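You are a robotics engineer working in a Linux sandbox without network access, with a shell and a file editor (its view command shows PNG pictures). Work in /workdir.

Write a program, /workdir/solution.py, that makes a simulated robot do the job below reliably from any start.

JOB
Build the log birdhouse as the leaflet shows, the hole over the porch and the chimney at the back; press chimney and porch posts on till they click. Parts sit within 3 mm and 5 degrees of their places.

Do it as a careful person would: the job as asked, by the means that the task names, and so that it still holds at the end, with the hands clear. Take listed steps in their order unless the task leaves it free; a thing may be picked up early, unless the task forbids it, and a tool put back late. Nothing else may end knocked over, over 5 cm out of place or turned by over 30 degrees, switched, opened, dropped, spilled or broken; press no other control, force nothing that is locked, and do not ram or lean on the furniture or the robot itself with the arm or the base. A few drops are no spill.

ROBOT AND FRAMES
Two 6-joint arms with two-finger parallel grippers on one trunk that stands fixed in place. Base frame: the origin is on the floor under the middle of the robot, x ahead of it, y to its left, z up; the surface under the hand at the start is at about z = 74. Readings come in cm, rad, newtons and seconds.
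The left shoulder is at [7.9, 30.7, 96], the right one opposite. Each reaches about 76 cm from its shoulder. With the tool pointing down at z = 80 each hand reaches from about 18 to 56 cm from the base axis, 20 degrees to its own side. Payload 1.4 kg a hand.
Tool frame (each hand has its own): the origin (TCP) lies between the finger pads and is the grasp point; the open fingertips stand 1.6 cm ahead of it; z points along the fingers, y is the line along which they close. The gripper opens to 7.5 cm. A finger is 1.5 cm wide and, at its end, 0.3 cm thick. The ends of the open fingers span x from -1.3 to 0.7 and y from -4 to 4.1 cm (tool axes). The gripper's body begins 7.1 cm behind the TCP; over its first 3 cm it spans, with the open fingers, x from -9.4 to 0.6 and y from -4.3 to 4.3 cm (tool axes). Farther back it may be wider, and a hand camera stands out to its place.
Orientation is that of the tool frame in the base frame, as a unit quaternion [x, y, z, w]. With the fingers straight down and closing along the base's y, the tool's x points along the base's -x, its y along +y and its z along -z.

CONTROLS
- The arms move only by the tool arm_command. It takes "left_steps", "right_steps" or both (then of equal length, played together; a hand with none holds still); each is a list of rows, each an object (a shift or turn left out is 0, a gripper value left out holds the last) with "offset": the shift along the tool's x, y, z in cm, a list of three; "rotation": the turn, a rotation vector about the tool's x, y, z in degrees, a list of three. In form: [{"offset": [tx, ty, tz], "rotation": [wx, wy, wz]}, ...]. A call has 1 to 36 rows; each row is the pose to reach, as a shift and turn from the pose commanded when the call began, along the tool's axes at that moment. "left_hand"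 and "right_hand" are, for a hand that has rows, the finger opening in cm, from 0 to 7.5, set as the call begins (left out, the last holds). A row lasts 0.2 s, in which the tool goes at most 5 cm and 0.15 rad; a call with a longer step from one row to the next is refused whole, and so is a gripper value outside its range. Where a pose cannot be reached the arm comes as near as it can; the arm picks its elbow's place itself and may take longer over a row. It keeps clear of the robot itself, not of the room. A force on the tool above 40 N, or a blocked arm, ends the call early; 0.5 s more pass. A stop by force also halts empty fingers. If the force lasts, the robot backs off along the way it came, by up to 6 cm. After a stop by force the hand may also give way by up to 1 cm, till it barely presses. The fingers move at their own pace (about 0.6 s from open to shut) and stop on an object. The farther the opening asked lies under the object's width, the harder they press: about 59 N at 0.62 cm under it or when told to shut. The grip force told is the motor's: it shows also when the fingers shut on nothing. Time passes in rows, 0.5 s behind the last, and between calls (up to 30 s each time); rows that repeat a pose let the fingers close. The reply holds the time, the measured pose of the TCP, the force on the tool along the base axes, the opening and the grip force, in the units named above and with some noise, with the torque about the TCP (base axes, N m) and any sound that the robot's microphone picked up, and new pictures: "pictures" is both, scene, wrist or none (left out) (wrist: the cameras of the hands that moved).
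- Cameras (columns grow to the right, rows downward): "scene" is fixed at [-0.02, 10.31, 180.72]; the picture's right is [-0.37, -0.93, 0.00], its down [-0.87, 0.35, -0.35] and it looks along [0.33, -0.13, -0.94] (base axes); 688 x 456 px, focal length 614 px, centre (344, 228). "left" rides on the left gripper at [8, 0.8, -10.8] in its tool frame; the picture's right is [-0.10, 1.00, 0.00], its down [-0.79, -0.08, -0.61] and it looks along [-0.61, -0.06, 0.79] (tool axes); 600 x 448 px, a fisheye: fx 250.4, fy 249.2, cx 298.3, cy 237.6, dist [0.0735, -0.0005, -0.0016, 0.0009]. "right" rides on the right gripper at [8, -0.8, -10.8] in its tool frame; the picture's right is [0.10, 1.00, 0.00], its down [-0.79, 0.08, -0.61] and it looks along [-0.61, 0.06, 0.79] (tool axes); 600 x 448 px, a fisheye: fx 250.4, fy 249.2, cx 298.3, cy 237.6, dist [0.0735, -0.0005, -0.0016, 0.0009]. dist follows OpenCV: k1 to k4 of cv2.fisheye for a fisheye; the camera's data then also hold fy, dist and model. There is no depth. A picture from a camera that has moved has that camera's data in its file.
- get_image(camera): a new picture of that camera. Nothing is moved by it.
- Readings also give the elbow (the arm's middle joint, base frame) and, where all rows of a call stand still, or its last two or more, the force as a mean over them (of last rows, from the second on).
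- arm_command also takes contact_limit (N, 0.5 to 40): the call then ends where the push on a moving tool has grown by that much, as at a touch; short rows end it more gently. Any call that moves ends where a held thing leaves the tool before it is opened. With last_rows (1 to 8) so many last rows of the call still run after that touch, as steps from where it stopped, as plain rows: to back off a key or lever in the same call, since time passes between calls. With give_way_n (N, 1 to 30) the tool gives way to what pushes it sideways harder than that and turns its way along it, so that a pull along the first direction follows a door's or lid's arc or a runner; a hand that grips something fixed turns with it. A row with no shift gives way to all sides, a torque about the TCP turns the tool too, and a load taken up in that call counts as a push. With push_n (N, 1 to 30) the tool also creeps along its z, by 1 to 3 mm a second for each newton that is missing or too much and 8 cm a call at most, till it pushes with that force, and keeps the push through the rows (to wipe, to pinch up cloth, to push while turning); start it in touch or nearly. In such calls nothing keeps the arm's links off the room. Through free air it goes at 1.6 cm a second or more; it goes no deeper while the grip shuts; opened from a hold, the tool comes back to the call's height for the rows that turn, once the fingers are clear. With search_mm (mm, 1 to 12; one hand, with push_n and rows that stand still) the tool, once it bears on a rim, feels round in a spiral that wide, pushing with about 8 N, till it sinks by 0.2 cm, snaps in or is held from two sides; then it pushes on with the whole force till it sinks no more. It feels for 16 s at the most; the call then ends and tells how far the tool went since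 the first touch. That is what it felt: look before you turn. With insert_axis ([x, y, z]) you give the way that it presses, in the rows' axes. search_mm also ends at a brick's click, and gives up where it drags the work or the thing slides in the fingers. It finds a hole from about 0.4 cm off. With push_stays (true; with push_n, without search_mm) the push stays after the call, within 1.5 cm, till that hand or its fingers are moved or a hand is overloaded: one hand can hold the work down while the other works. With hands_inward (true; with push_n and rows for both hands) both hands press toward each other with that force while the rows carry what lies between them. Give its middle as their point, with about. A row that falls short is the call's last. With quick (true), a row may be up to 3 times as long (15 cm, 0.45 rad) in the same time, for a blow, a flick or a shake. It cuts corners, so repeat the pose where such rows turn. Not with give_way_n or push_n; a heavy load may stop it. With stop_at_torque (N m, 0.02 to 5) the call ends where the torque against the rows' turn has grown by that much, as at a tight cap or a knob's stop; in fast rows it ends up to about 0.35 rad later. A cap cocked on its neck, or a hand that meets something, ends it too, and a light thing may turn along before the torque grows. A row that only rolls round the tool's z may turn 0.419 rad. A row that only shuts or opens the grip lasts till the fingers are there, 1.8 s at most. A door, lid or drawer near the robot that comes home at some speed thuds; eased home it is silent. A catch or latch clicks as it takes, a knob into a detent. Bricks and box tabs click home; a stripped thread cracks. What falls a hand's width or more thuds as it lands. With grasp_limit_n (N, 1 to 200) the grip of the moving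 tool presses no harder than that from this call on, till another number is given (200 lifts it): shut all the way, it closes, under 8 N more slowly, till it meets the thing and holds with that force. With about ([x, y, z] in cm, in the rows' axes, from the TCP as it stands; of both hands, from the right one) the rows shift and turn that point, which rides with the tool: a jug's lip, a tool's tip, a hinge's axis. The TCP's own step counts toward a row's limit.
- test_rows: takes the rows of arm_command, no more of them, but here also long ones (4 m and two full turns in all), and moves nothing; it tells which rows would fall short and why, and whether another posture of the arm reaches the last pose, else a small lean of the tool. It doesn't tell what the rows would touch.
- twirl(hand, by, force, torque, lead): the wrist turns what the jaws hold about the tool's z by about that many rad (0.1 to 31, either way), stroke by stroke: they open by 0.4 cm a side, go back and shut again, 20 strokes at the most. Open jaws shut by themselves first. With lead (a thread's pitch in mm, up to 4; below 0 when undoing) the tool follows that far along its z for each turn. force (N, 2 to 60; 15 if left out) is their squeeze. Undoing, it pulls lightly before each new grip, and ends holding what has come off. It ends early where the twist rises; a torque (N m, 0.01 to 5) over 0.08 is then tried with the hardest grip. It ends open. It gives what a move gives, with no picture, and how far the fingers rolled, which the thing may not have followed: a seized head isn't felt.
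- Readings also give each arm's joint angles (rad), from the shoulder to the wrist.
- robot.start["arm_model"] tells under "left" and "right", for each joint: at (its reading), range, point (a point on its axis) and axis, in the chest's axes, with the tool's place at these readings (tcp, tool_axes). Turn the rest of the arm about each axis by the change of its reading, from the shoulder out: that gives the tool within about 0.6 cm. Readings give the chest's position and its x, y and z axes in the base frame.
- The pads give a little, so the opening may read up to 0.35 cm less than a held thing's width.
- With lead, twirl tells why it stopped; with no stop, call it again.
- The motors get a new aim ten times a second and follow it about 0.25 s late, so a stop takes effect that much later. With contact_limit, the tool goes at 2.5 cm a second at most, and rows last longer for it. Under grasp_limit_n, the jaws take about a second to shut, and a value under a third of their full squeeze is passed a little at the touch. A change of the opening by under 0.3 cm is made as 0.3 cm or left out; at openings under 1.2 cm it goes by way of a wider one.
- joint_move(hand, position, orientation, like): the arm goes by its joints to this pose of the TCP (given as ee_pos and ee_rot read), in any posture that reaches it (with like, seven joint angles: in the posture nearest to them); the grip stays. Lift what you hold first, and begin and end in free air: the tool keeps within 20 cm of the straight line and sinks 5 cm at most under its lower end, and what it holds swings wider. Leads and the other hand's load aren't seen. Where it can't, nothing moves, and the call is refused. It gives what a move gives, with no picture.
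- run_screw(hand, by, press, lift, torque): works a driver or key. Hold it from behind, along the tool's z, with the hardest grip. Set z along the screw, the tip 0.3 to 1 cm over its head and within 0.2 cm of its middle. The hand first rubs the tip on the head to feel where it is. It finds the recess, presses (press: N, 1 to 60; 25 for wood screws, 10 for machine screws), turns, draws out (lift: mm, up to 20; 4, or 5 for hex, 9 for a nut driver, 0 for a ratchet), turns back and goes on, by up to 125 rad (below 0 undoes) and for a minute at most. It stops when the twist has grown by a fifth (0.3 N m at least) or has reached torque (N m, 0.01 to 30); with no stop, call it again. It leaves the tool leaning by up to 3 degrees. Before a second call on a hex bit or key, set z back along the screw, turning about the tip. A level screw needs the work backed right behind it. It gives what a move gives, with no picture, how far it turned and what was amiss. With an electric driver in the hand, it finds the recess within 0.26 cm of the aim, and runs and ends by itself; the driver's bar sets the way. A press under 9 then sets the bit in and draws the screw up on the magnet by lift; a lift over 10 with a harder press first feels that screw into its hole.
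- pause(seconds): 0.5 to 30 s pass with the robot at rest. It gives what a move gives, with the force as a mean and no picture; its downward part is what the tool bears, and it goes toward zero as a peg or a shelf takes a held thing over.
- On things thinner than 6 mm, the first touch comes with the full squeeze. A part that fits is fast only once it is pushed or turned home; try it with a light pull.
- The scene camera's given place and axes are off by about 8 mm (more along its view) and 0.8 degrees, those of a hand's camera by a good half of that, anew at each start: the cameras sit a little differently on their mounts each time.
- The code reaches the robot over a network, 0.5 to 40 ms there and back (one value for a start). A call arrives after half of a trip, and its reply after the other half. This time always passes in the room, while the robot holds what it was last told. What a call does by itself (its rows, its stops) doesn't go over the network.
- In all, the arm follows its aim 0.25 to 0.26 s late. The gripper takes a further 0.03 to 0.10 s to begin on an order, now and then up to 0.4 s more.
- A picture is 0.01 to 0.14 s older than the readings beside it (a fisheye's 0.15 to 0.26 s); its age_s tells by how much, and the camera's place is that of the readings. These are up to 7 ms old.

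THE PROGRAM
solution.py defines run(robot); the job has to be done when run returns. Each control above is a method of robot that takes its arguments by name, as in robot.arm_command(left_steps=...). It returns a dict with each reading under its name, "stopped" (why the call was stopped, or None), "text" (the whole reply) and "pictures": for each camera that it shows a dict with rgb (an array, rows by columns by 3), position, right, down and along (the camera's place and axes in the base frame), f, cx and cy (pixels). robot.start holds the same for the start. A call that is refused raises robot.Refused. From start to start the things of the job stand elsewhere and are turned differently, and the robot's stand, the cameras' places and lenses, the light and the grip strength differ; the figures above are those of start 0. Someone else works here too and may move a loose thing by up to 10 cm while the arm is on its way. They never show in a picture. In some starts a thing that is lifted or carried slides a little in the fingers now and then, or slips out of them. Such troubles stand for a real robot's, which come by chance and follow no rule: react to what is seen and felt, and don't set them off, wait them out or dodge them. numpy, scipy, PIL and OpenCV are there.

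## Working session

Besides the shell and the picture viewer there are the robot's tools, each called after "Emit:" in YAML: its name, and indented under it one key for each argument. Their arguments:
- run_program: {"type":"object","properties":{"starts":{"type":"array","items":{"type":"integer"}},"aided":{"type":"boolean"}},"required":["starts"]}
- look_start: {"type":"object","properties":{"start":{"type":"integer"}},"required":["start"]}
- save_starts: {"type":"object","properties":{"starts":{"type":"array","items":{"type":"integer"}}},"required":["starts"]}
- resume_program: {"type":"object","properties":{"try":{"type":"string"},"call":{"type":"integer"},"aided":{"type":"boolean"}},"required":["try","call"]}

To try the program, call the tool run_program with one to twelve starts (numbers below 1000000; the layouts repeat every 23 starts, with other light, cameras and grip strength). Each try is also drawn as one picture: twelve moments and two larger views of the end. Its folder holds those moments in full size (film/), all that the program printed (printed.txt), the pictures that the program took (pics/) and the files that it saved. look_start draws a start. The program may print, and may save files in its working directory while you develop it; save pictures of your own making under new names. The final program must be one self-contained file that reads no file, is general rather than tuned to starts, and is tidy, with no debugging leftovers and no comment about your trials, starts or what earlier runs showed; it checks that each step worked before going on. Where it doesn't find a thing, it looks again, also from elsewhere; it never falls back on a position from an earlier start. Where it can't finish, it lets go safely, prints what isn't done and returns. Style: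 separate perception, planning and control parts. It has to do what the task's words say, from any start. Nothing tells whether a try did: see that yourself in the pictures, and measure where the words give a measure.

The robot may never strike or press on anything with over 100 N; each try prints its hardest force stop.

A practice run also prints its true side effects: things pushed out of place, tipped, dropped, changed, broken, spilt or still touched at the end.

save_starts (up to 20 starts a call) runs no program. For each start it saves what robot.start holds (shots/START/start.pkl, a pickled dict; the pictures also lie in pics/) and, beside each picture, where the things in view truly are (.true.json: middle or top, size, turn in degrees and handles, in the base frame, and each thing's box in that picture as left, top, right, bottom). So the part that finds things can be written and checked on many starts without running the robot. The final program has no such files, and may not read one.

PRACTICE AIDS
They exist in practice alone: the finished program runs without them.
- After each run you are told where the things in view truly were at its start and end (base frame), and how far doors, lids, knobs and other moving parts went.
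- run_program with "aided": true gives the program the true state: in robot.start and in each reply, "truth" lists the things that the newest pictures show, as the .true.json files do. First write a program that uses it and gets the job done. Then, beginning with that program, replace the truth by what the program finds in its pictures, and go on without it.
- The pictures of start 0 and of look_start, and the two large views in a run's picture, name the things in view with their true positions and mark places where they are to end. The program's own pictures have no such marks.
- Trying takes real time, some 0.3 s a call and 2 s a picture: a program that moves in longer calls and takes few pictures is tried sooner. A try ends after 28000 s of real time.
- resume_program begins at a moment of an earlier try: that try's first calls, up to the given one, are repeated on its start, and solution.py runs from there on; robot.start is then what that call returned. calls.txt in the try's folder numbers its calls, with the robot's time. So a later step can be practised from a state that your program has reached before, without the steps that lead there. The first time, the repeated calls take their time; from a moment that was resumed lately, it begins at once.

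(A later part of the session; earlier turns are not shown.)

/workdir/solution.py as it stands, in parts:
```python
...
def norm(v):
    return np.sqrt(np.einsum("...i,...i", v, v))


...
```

```bash
cd /workdir && ./py finals.py 062_start112 44.2 -1.5 -67 062_start113 44.9 -4.8 -66 062_start114 45.2 -5.3 -79 062_start115 44.3 -9.6 143 062_start116 46.9 -1.8 -62 062_start117 43.9 -11.3 -79; python3 - <<'E'
from PIL import Image
im=Image.open('/workdir/runs/062_start112/film.png'); print(im.size)
E
ls runs/062_start112/film
```

```text
(1280, 1000)
00_0s.png
01_43s.png
02_113s.png
03_161s.png
04_231s.png
05_327s.png
06_409s.png
07_569s.png
08_788s.png
09_974s.png
10_1143s.png
11_1321s.png
```

View /tmp/m1.png

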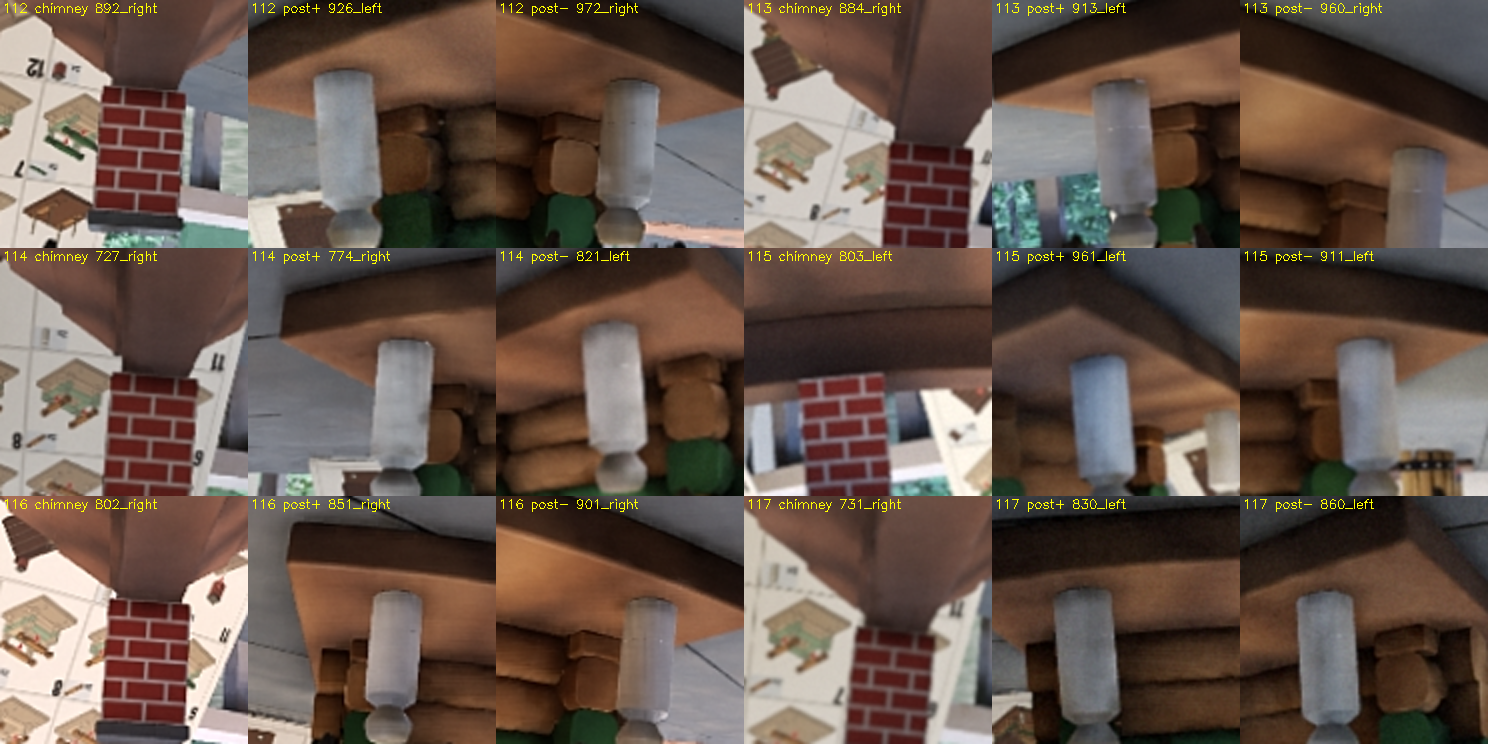

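View /workdir/runs/062_start115/film.png

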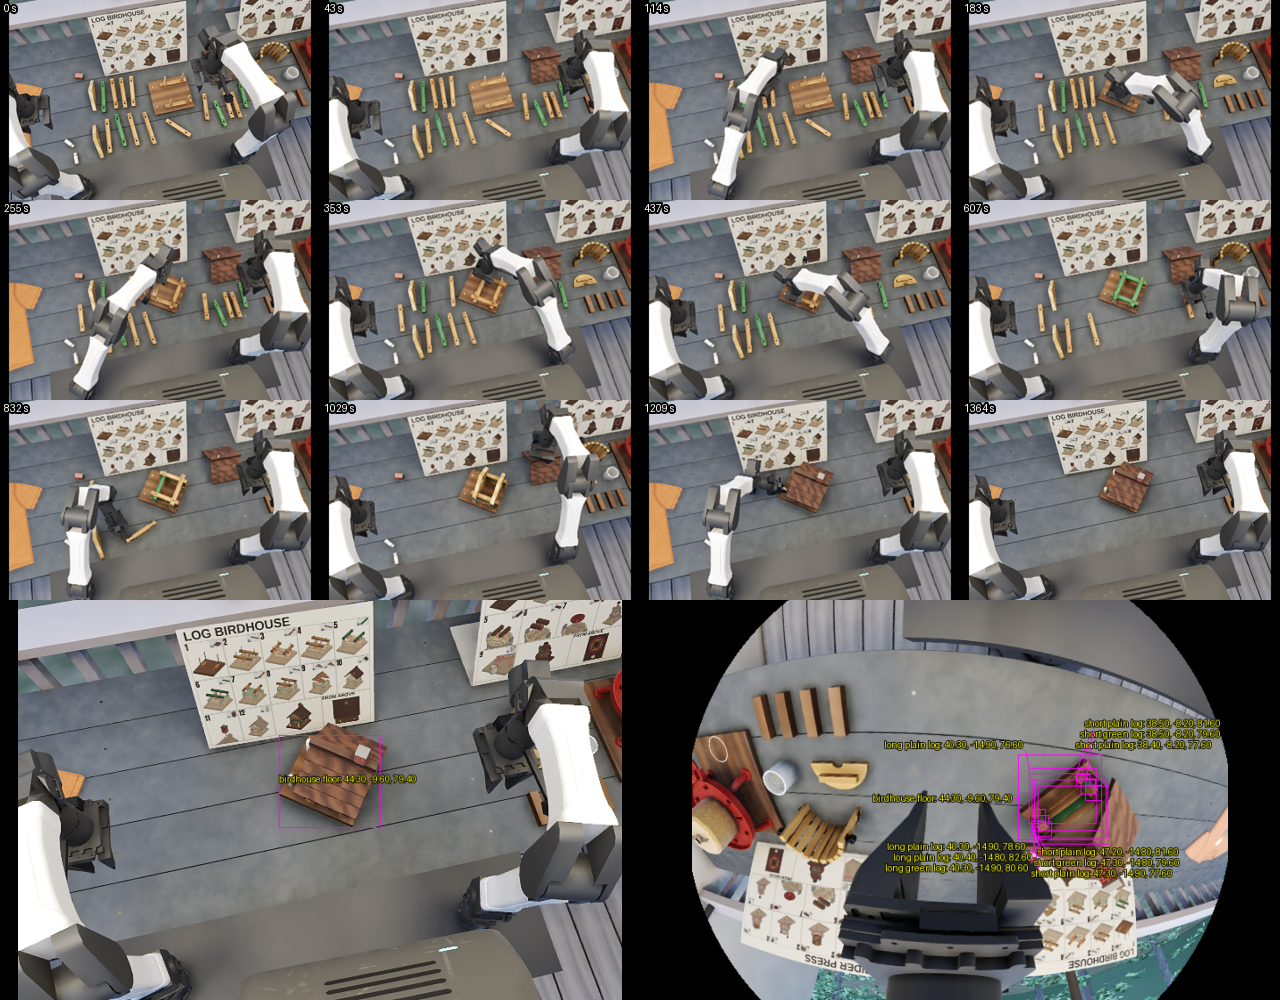

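```bash
cd /workdir && for r in runs/061_start1* runs/062_start1*; do echo "== $r"; cat $r/printed.txt | cut -c1-130; cmp $r/solution.py solution.py; done; python3 - <<'E'
from PIL import Image
print(Image.open('/workdir/runs/062_start112/film/11_1321s.png').size)
E
```

```text
== runs/061_start106
The birdhouse is built.
== runs/061_start107
Setback: the house does not look as expected.
The birdhouse is built.
== runs/061_start108
Setback: the right arm stopped: stopped in row 6 (right hand): the held thing left the tool; the commanded pose is now the measure
The birdhouse is built.
== runs/061_start109
Setback: the house does not look as expected.
The birdhouse is built.
== runs/061_start110
Setback: the house does not look as expected.
The birdhouse is built.
== runs/061_start111
Setback: a roof is not where it was.
The birdhouse is built.
== runs/062_start112
Setback: a long plain log is not where it was.
Setback: a long plain log is not where it was.
Setback: the roof did not stay where it was put.
Setback: the left arm stopped: stopped in row 6 (left hand): the held thing left the tool; the commanded pose is now the measured 
The birdhouse is built.
== runs/062_start113
Setback: a roof is not where it was.
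Setback: the gable with a hole does not go on.
Setback: the chimney lies otherwise than planned for.
The birdhouse is built.
== runs/062_start114
Setback: the right hand has no clear way back.
The birdhouse is built.
== runs/062_start115
Setback: the left arm stopped: stopped in row 10 (left hand): the held thing left the tool; the commanded pose is now the measured
Setback: the left arm stopped: stopped in row 6 (left hand): the held thing left the tool; the commanded pose is now the measured 
Setback: the right arm stopped: stopped in row 4 (right hand): the held thing left the tool; the commanded pose is now the measure
Setback: the porch post does not click and needs a new grip.
Setback: the porch post does not click and needs a new grip.
The birdhouse is built.
== runs/062_start116
Setback: the short green log lies otherwise than planned for.
Setback: the left arm stopped: stopped in row 5 (left hand): the held thing left the tool; the commanded pose is now the measured 
Setback: the left arm stopped: stopped in row 4 (left hand): the held thing left the tool; the commanded pose is now the measured 
Setback: the left arm stopped: stopped in row 6 (left hand): the held thing left the tool; the commanded pose is now the measured 
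Setback: the right arm stopped: stopped in row 8 (right hand): the held thing left the tool; the commanded pose is now the measure
Setback: the right hand has no clear way.
The birdhouse is built.
== runs/062_start117
Setback: the porch post has slid too far in the hand.
The birdhouse is built.
(640, 400)
```

```bash
cd /workdir && python3 - <<'E'
from PIL import Image, ImageDraw
import glob
runs=sorted(glob.glob('runs/061_start1*')+glob.glob('runs/062_start1*'))
W,H=480,360
M=Image.new('RGB',(W*4,H*3))
for i,r in enumerate(runs):
    f=sorted(glob.glob(r+'/film/11_*'))[0]
    im=Image.open(f).convert('RGB').crop((170,40,490,280)).resize((W,H),Image.LANCZOS)
    ImageDraw.Draw(im).text((4,4),r[-3:],fill=(255,255,0))
    M.paste(im,((i%4)*W,(i//4)*H))
M.save('/tmp/m2.png')
E
```

```text
(no output)
```

View /tmp/m2.png

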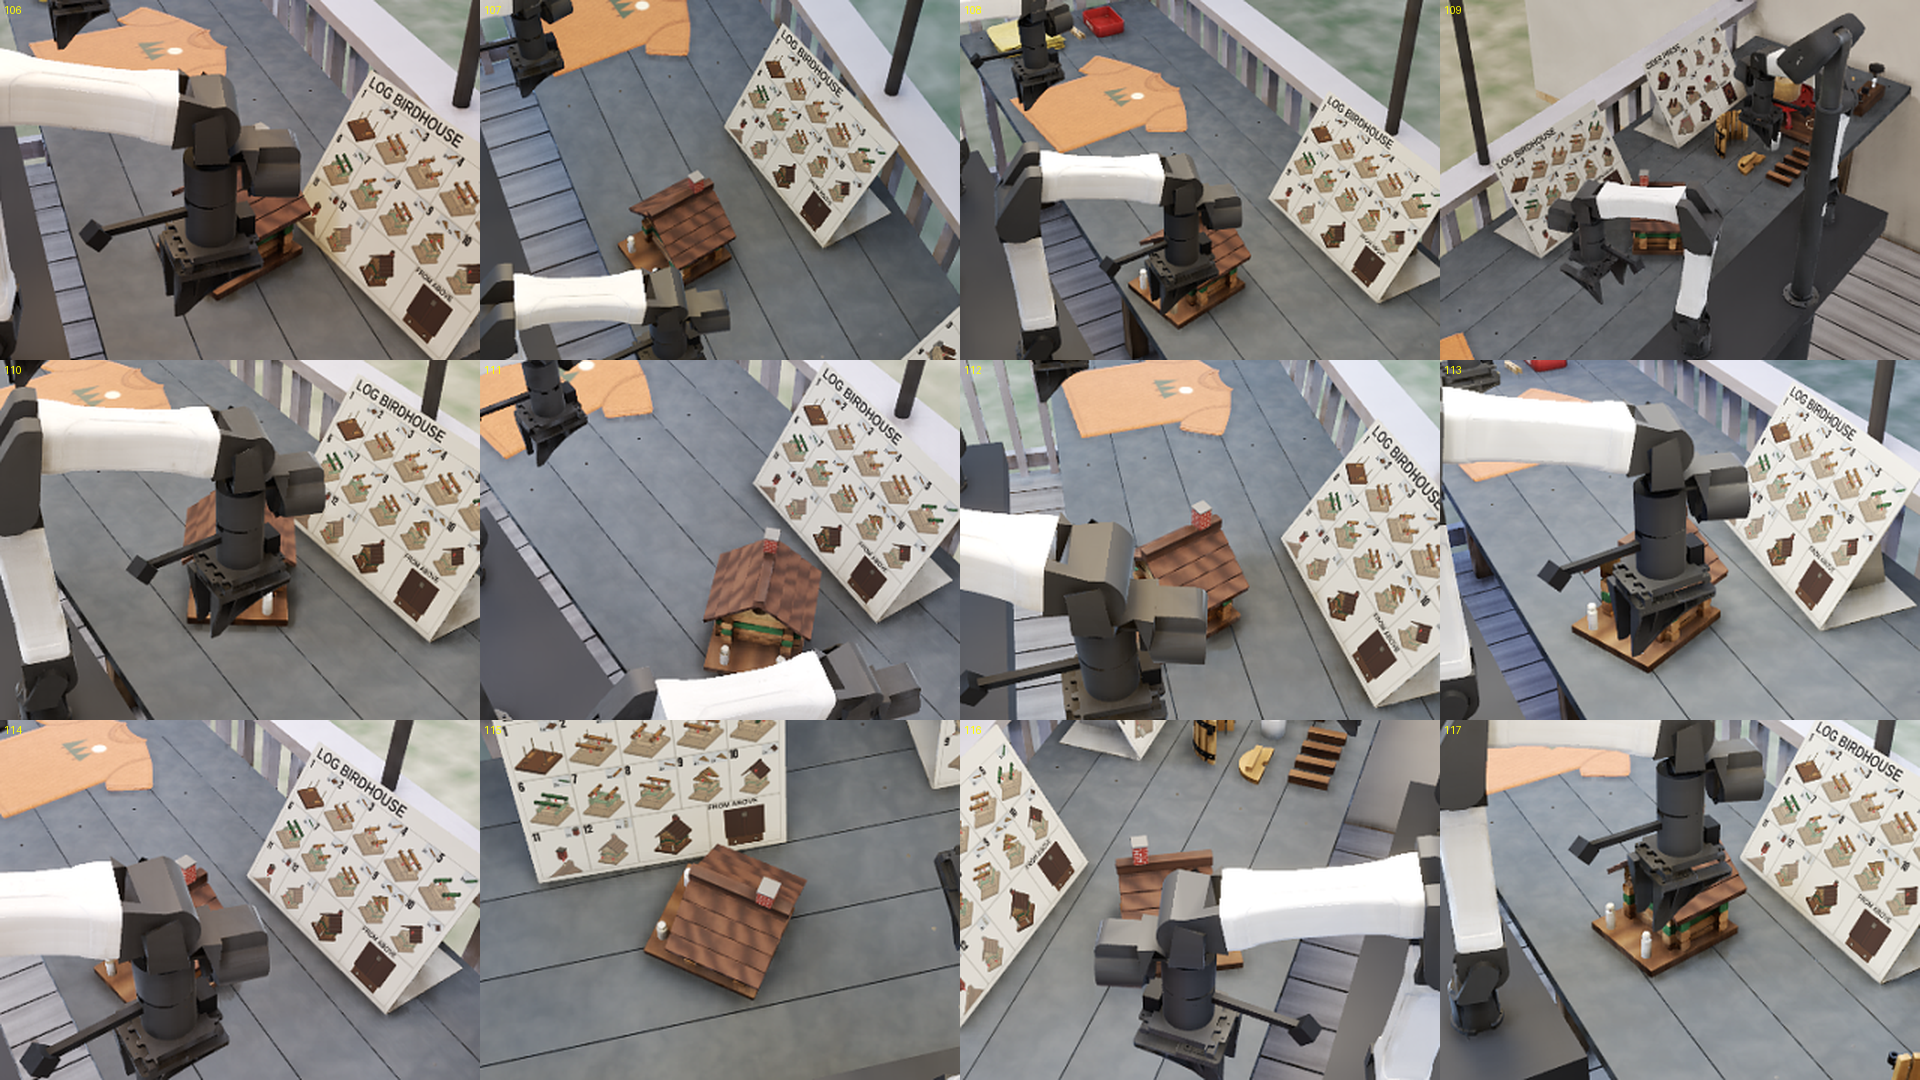

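```bash
cd /workdir && python3 - <<'E'
from PIL import Image, ImageDraw
import glob
runs=sorted(glob.glob('runs/061_start1*')+glob.glob('runs/062_start1*'))
W,H=450,400
M=Image.new('RGB',(W*4,H*3))
for i,r in enumerate(runs):
    fs=sorted(glob.glob(r+'/pics/*_scene.png'),key=lambda f:int(f.split('/')[-1].split('_')[0]))
    im=Image.open(r+'/film.png').convert('RGB').crop((180,650,450,890)).resize((W,H),Image.LANCZOS)
    ImageDraw.Draw(im).text((4,4),r[-3:],fill=(255,255,0))
    M.paste(im,((i%4)*W,(i//4)*H))
    print(r, fs[-1])
M.save('/tmp/m2.png')
E
for r in runs/061_start1* runs/062_start1*; do echo $r $(grep -c -i click $r/calls.txt); done; tail -3 runs/062_start115/calls.txt | cut -c1-300
```

```text
runs/061_start106 runs/061_start106/pics/000_scene.png
runs/061_start107 runs/061_start107/pics/000_scene.png
runs/061_start108 runs/061_start108/pics/000_scene.png
runs/061_start109 runs/061_start109/pics/000_scene.png
runs/061_start110 runs/061_start110/pics/000_scene.png
runs/061_start111 runs/061_start111/pics/000_scene.png
runs/062_start112 runs/062_start112/pics/000_scene.png
runs/062_start113 runs/062_start113/pics/000_scene.png
runs/062_start114 runs/062_start114/pics/000_scene.png
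runs/062_start115 runs/062_start115/pics/000_scene.png
runs/062_start116 runs/062_start116/pics/000_scene.png
runs/062_start117 runs/062_start117/pics/000_scene.png
runs/061_start106 0
runs/061_start107 0
runs/061_start108 0
runs/061_start109 0
runs/061_start110 0
runs/061_start111 0
runs/062_start112 0
runs/062_start113 0
runs/062_start114 0
runs/062_start115 0
runs/062_start116 0
runs/062_start117 0
906 1359.2 s get_image
907 1359.7 s test_rows
908 1364.5 s arm_command
```

View /tmp/m2.png

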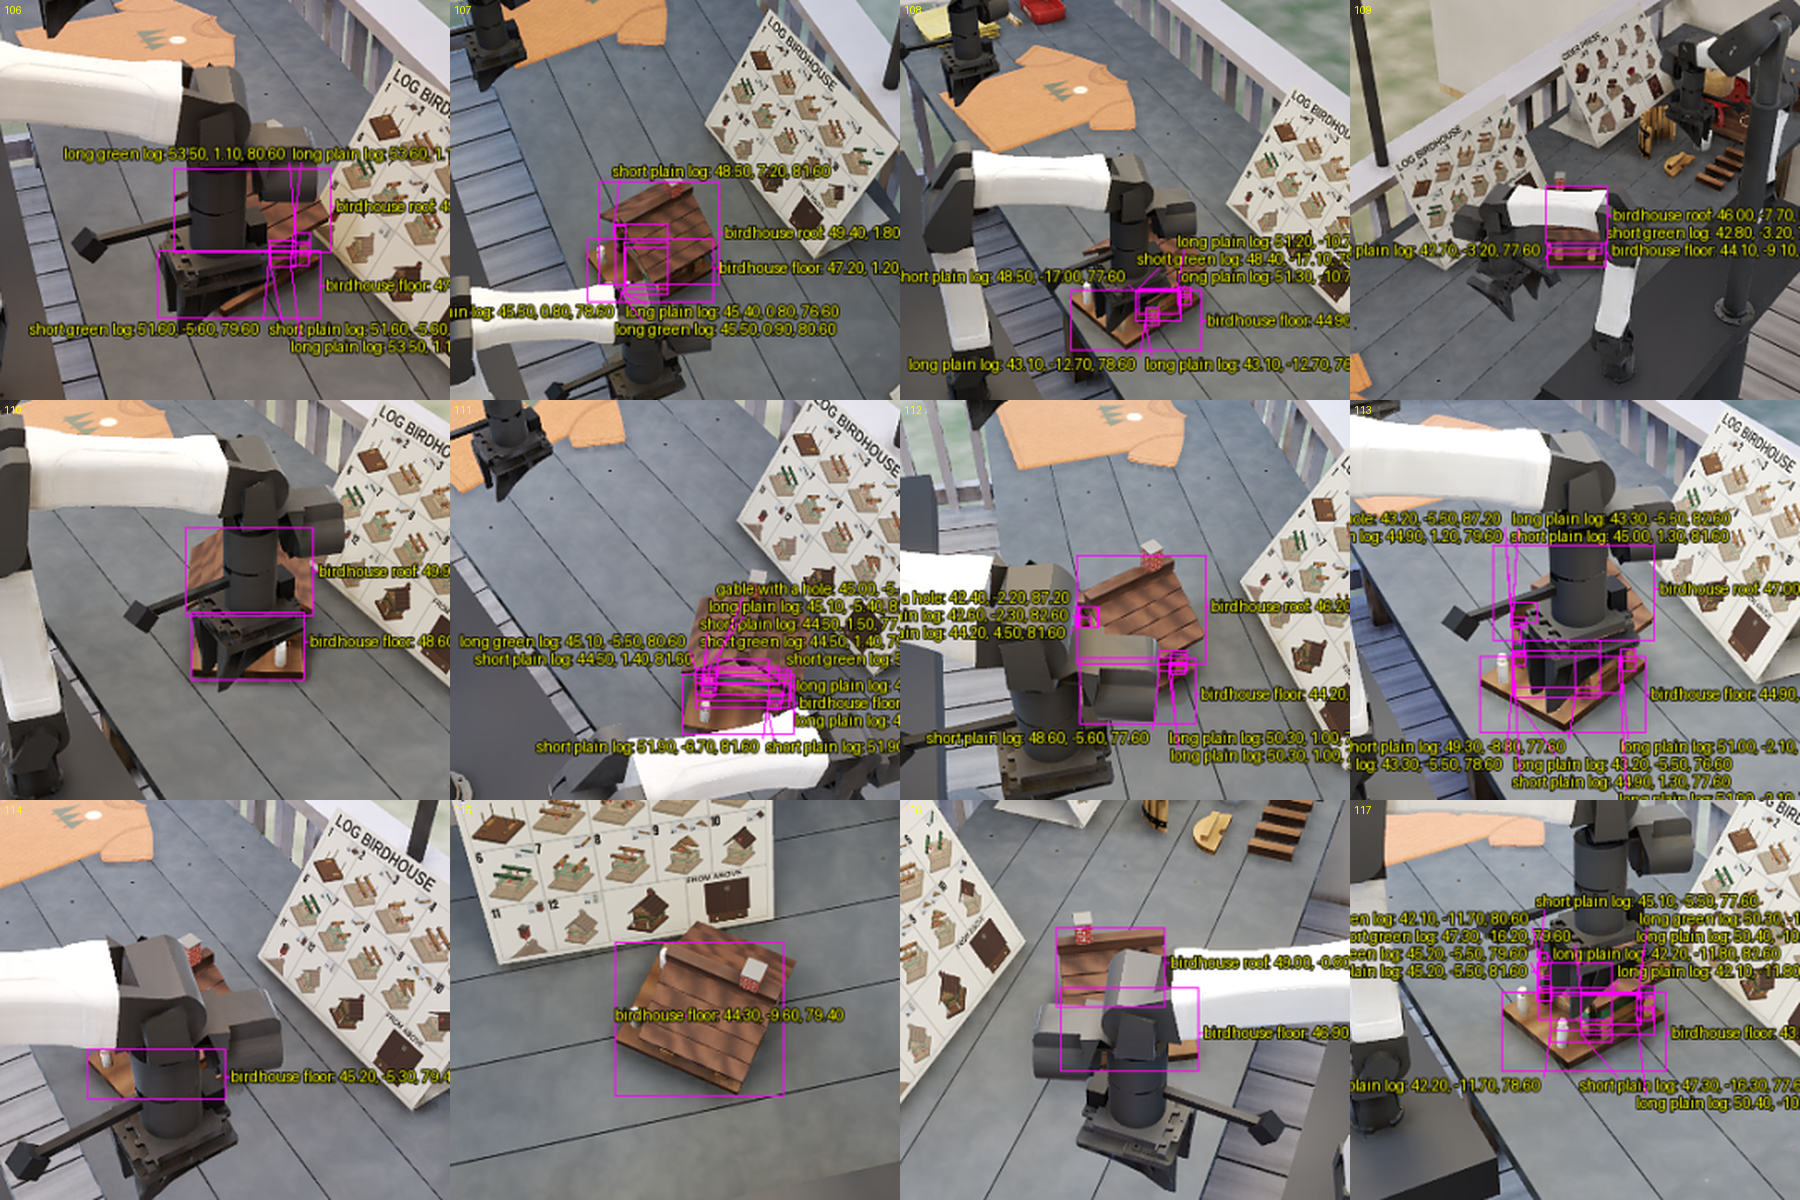

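```bash
cd /workdir && python3 - <<'E'
from PIL import Image, ImageDraw
import glob
runs=sorted(glob.glob('runs/061_start1*')+glob.glob('runs/062_start1*'))
W,H=480,358
M=Image.new('RGB',(W*4,H*3))
for i,r in enumerate(runs):
    fs=sorted(glob.glob(r+'/pics/*t.png'),key=lambda f:int(f.split('/')[-1].split('_')[0]))
    im=Image.open(fs[-1]).convert('RGB').rotate(180).resize((W,H),Image.LANCZOS)
    ImageDraw.Draw(im).text((4,4),r[-3:]+' '+fs[-1].split('/')[-1],fill=(255,255,0))
    M.paste(im,((i%4)*W,(i//4)*H))
M.save('/tmp/m2.png')
E
grep -n -i "click" solution.py | cut -c1-160; wc solution.py; grep -n -E "open\(|pickle|truth|imwrite|np\.save|np\.load" solution.py
python3 - <<'E'
import numpy as np
D={112:((44.2,-1.5,-67),[(50.3,1.0,76.6),(42.6,-2.3,82.6),(44.2,4.5,81.6),(44.2,4.4,77.6),(42.5,-2.3,78.6),(48.5,-5.7,79.6),(44.2,4.5,79.6),(42.5,-2.2,80.6),(48.5,-5.7,81.6),(48.6,-5.6,77.6),(42.6,-2.2,76.6),(50.3,1.0,78.6),(42.4,-2.2,87.2),(46.2,-0.6,88.7),(39.0,-9.2,78.0)]),
113:((44.9,-4.8,-66),[(51.0,-2.1,78.6),(45.0,1.3,81.6),(49.3,-8.8,77.6),(43.2,-5.5,76.6),(43.3,-5.5,78.6),(49.3,-8.8,79.6),(44.9,1.2,79.6),(43.3,-5.5,80.6),(50.9,-2.1,80.6),(44.9,1.3,77.6),(49.4,-8.8,81.6),(43.3,-5.5,82.6),(51.0,-2.1,76.6),(43.2,-5.5,87.2),(47.0,-3.9,88.7)]),
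114:((45.2,-5.3,-79),[(51.7,-4.0,76.6),(43.4,-5.7,82.6),(46.4,0.6,77.6),(46.4,0.6,81.6),(43.4,-5.6,76.6),(51.7,-4.0,82.6),(48.6,-10.2,79.6),(46.4,0.6,79.6),(43.4,-5.7,80.6),(51.6,-4.0,80.6),(48.6,-10.2,81.6),(48.6,-10.3,77.6),(43.4,-5.7,78.6),(51.6,-4.0,78.6),(43.3,-5.7,87.2)]),
115:((44.3,-9.6,143),[(45.4,-8.2,78.6),(40.3,-14.9,78.6),(47.2,-14.8,81.6),(38.4,-8.2,77.6),(40.4,-14.8,82.6),(45.4,-8.1,76.6),(47.3,-14.8,79.6),(38.5,-8.2,79.6),(45.4,-8.1,80.6),(40.3,-14.9,80.6),(38.5,-8.2,81.6),(47.3,-14.9,77.6),(45.4,-8.2,82.6),(40.3,-14.9,76.6),(45.4,-8.2,87.2)]),
116:((46.9,-1.8,-62),[(45.3,-2.7,76.6),(45.4,-2.7,82.6),(51.6,-5.5,81.6),(51.6,-5.5,77.6),(52.7,1.4,82.6),(46.4,4.1,79.6),(51.6,-5.5,79.6),(45.3,-2.7,80.6),(52.7,1.3,80.6),(46.4,4.1,77.6),(46.5,4.2,81.6),(45.4,-2.7,78.6),(45.3,-2.7,87.2),(49.0,-0.8,88.7),(42.4,-9.9,78.0)]),
117:((43.9,-11.3,-79),[(42.1,-11.8,76.6),(42.2,-11.8,82.6),(47.3,-16.3,77.6),(45.2,-5.5,81.6),(50.4,-10.0,76.6),(50.4,-10.1,82.6),(47.3,-16.2,79.6),(45.2,-5.5,79.6),(50.3,-10.1,80.6),(42.1,-11.7,80.6),(45.1,-5.5,77.6),(47.3,-16.3,81.6),(50.4,-10.1,78.6),(42.2,-11.7,78.6),(42.1,-11.8,87.2)])}
T=np.array([(0,-1.8),(0,6.6),(5.5,2.4),(-5.5,2.4),(0,2.3),(5.04,-7.78),(-5.04,-7.78)])
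for s,((x,y,w),P) in D.items():
    w=np.radians(w);R=np.array([[np.cos(w),-np.sin(w)],[np.sin(w),np.cos(w)]])
    L=(np.array(P)[:,:2]-(x,y))@R
    print(s,'max off, cm',np.linalg.norm(L[:,None]-T,axis=2).min(1).max().round(2))
E
```

```text
394:    def __init__(self, kind, where, entry, clicks=False, bearer=None):
395:        self.kind, self.pose, self.entry, self.clicks, self.bearer = kind, where, entry, clicks, bearer
396:        self.leeway = 1.0 if clicks else 0.45 if kind in LOGS else 0.3
418:            [Seat(CHIMNEY, ROOF_SEAT.pose @ shift(0, CHIMNEY_Y, RIDGE), 1.26, clicks=True, bearer=ROOF_SEAT)],
419:            [Seat(POST, shift(x, y, PLATE), 0.9, clicks=True) for x, y in PORCH_PEGS]]
2254:    for number, seat in enumerate(sorted(seats, key=lambda seat: not seat.clicks)):
2342:        self.held, self.grip_width, self.parked, self.clicked = None, 0.0, False, False
2378:        self.clicked |= any(sound in reply["text"].partition("heard:")[2] for sound in ("snap", "click"))
2503:PRESSES = (12, 18, 24, 30, 35)  # newtons, tried in turn till the click comes
2956:        if upright and above < seat.entry - (0.3 if seat.clicks else 0.4) and aside < seat.leeway:
2963:        if arm.clicked:
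2968:        way[:2] *= 0.0 if seat.clicks else 0.25 / max(norm(way[:2]), 0.25)
2974:        return self.press_home(arm, seat, place) if seat.clicks else arm.tool[Z, 3] < tool[Z, 3] + 0.6
2977:        """Presses the part down harder and harder till it clicks; False if it is seen to be off its peg."""
2979:            if not arm.clicked:
2983:        if not arm.clicked:
2984:            raise Trouble(f"the {seat.kind.name} does not click and needs a new grip")
2989:        self.attempt, arm.clicked = hold, False
2992:        probes = PEG_PROBES if seat.clicks else DOWEL_PROBES
3009:            if height < (0.13 if seat.kind in LOGS else 0.4) or seat.clicks:
  3134  18975 158095 solution.py
112 max off, cm 0.14
113 max off, cm 0.18
114 max off, cm 0.14
115 max off, cm 0.1
116 max off, cm 0.11
117 max off, cm 0.17
```

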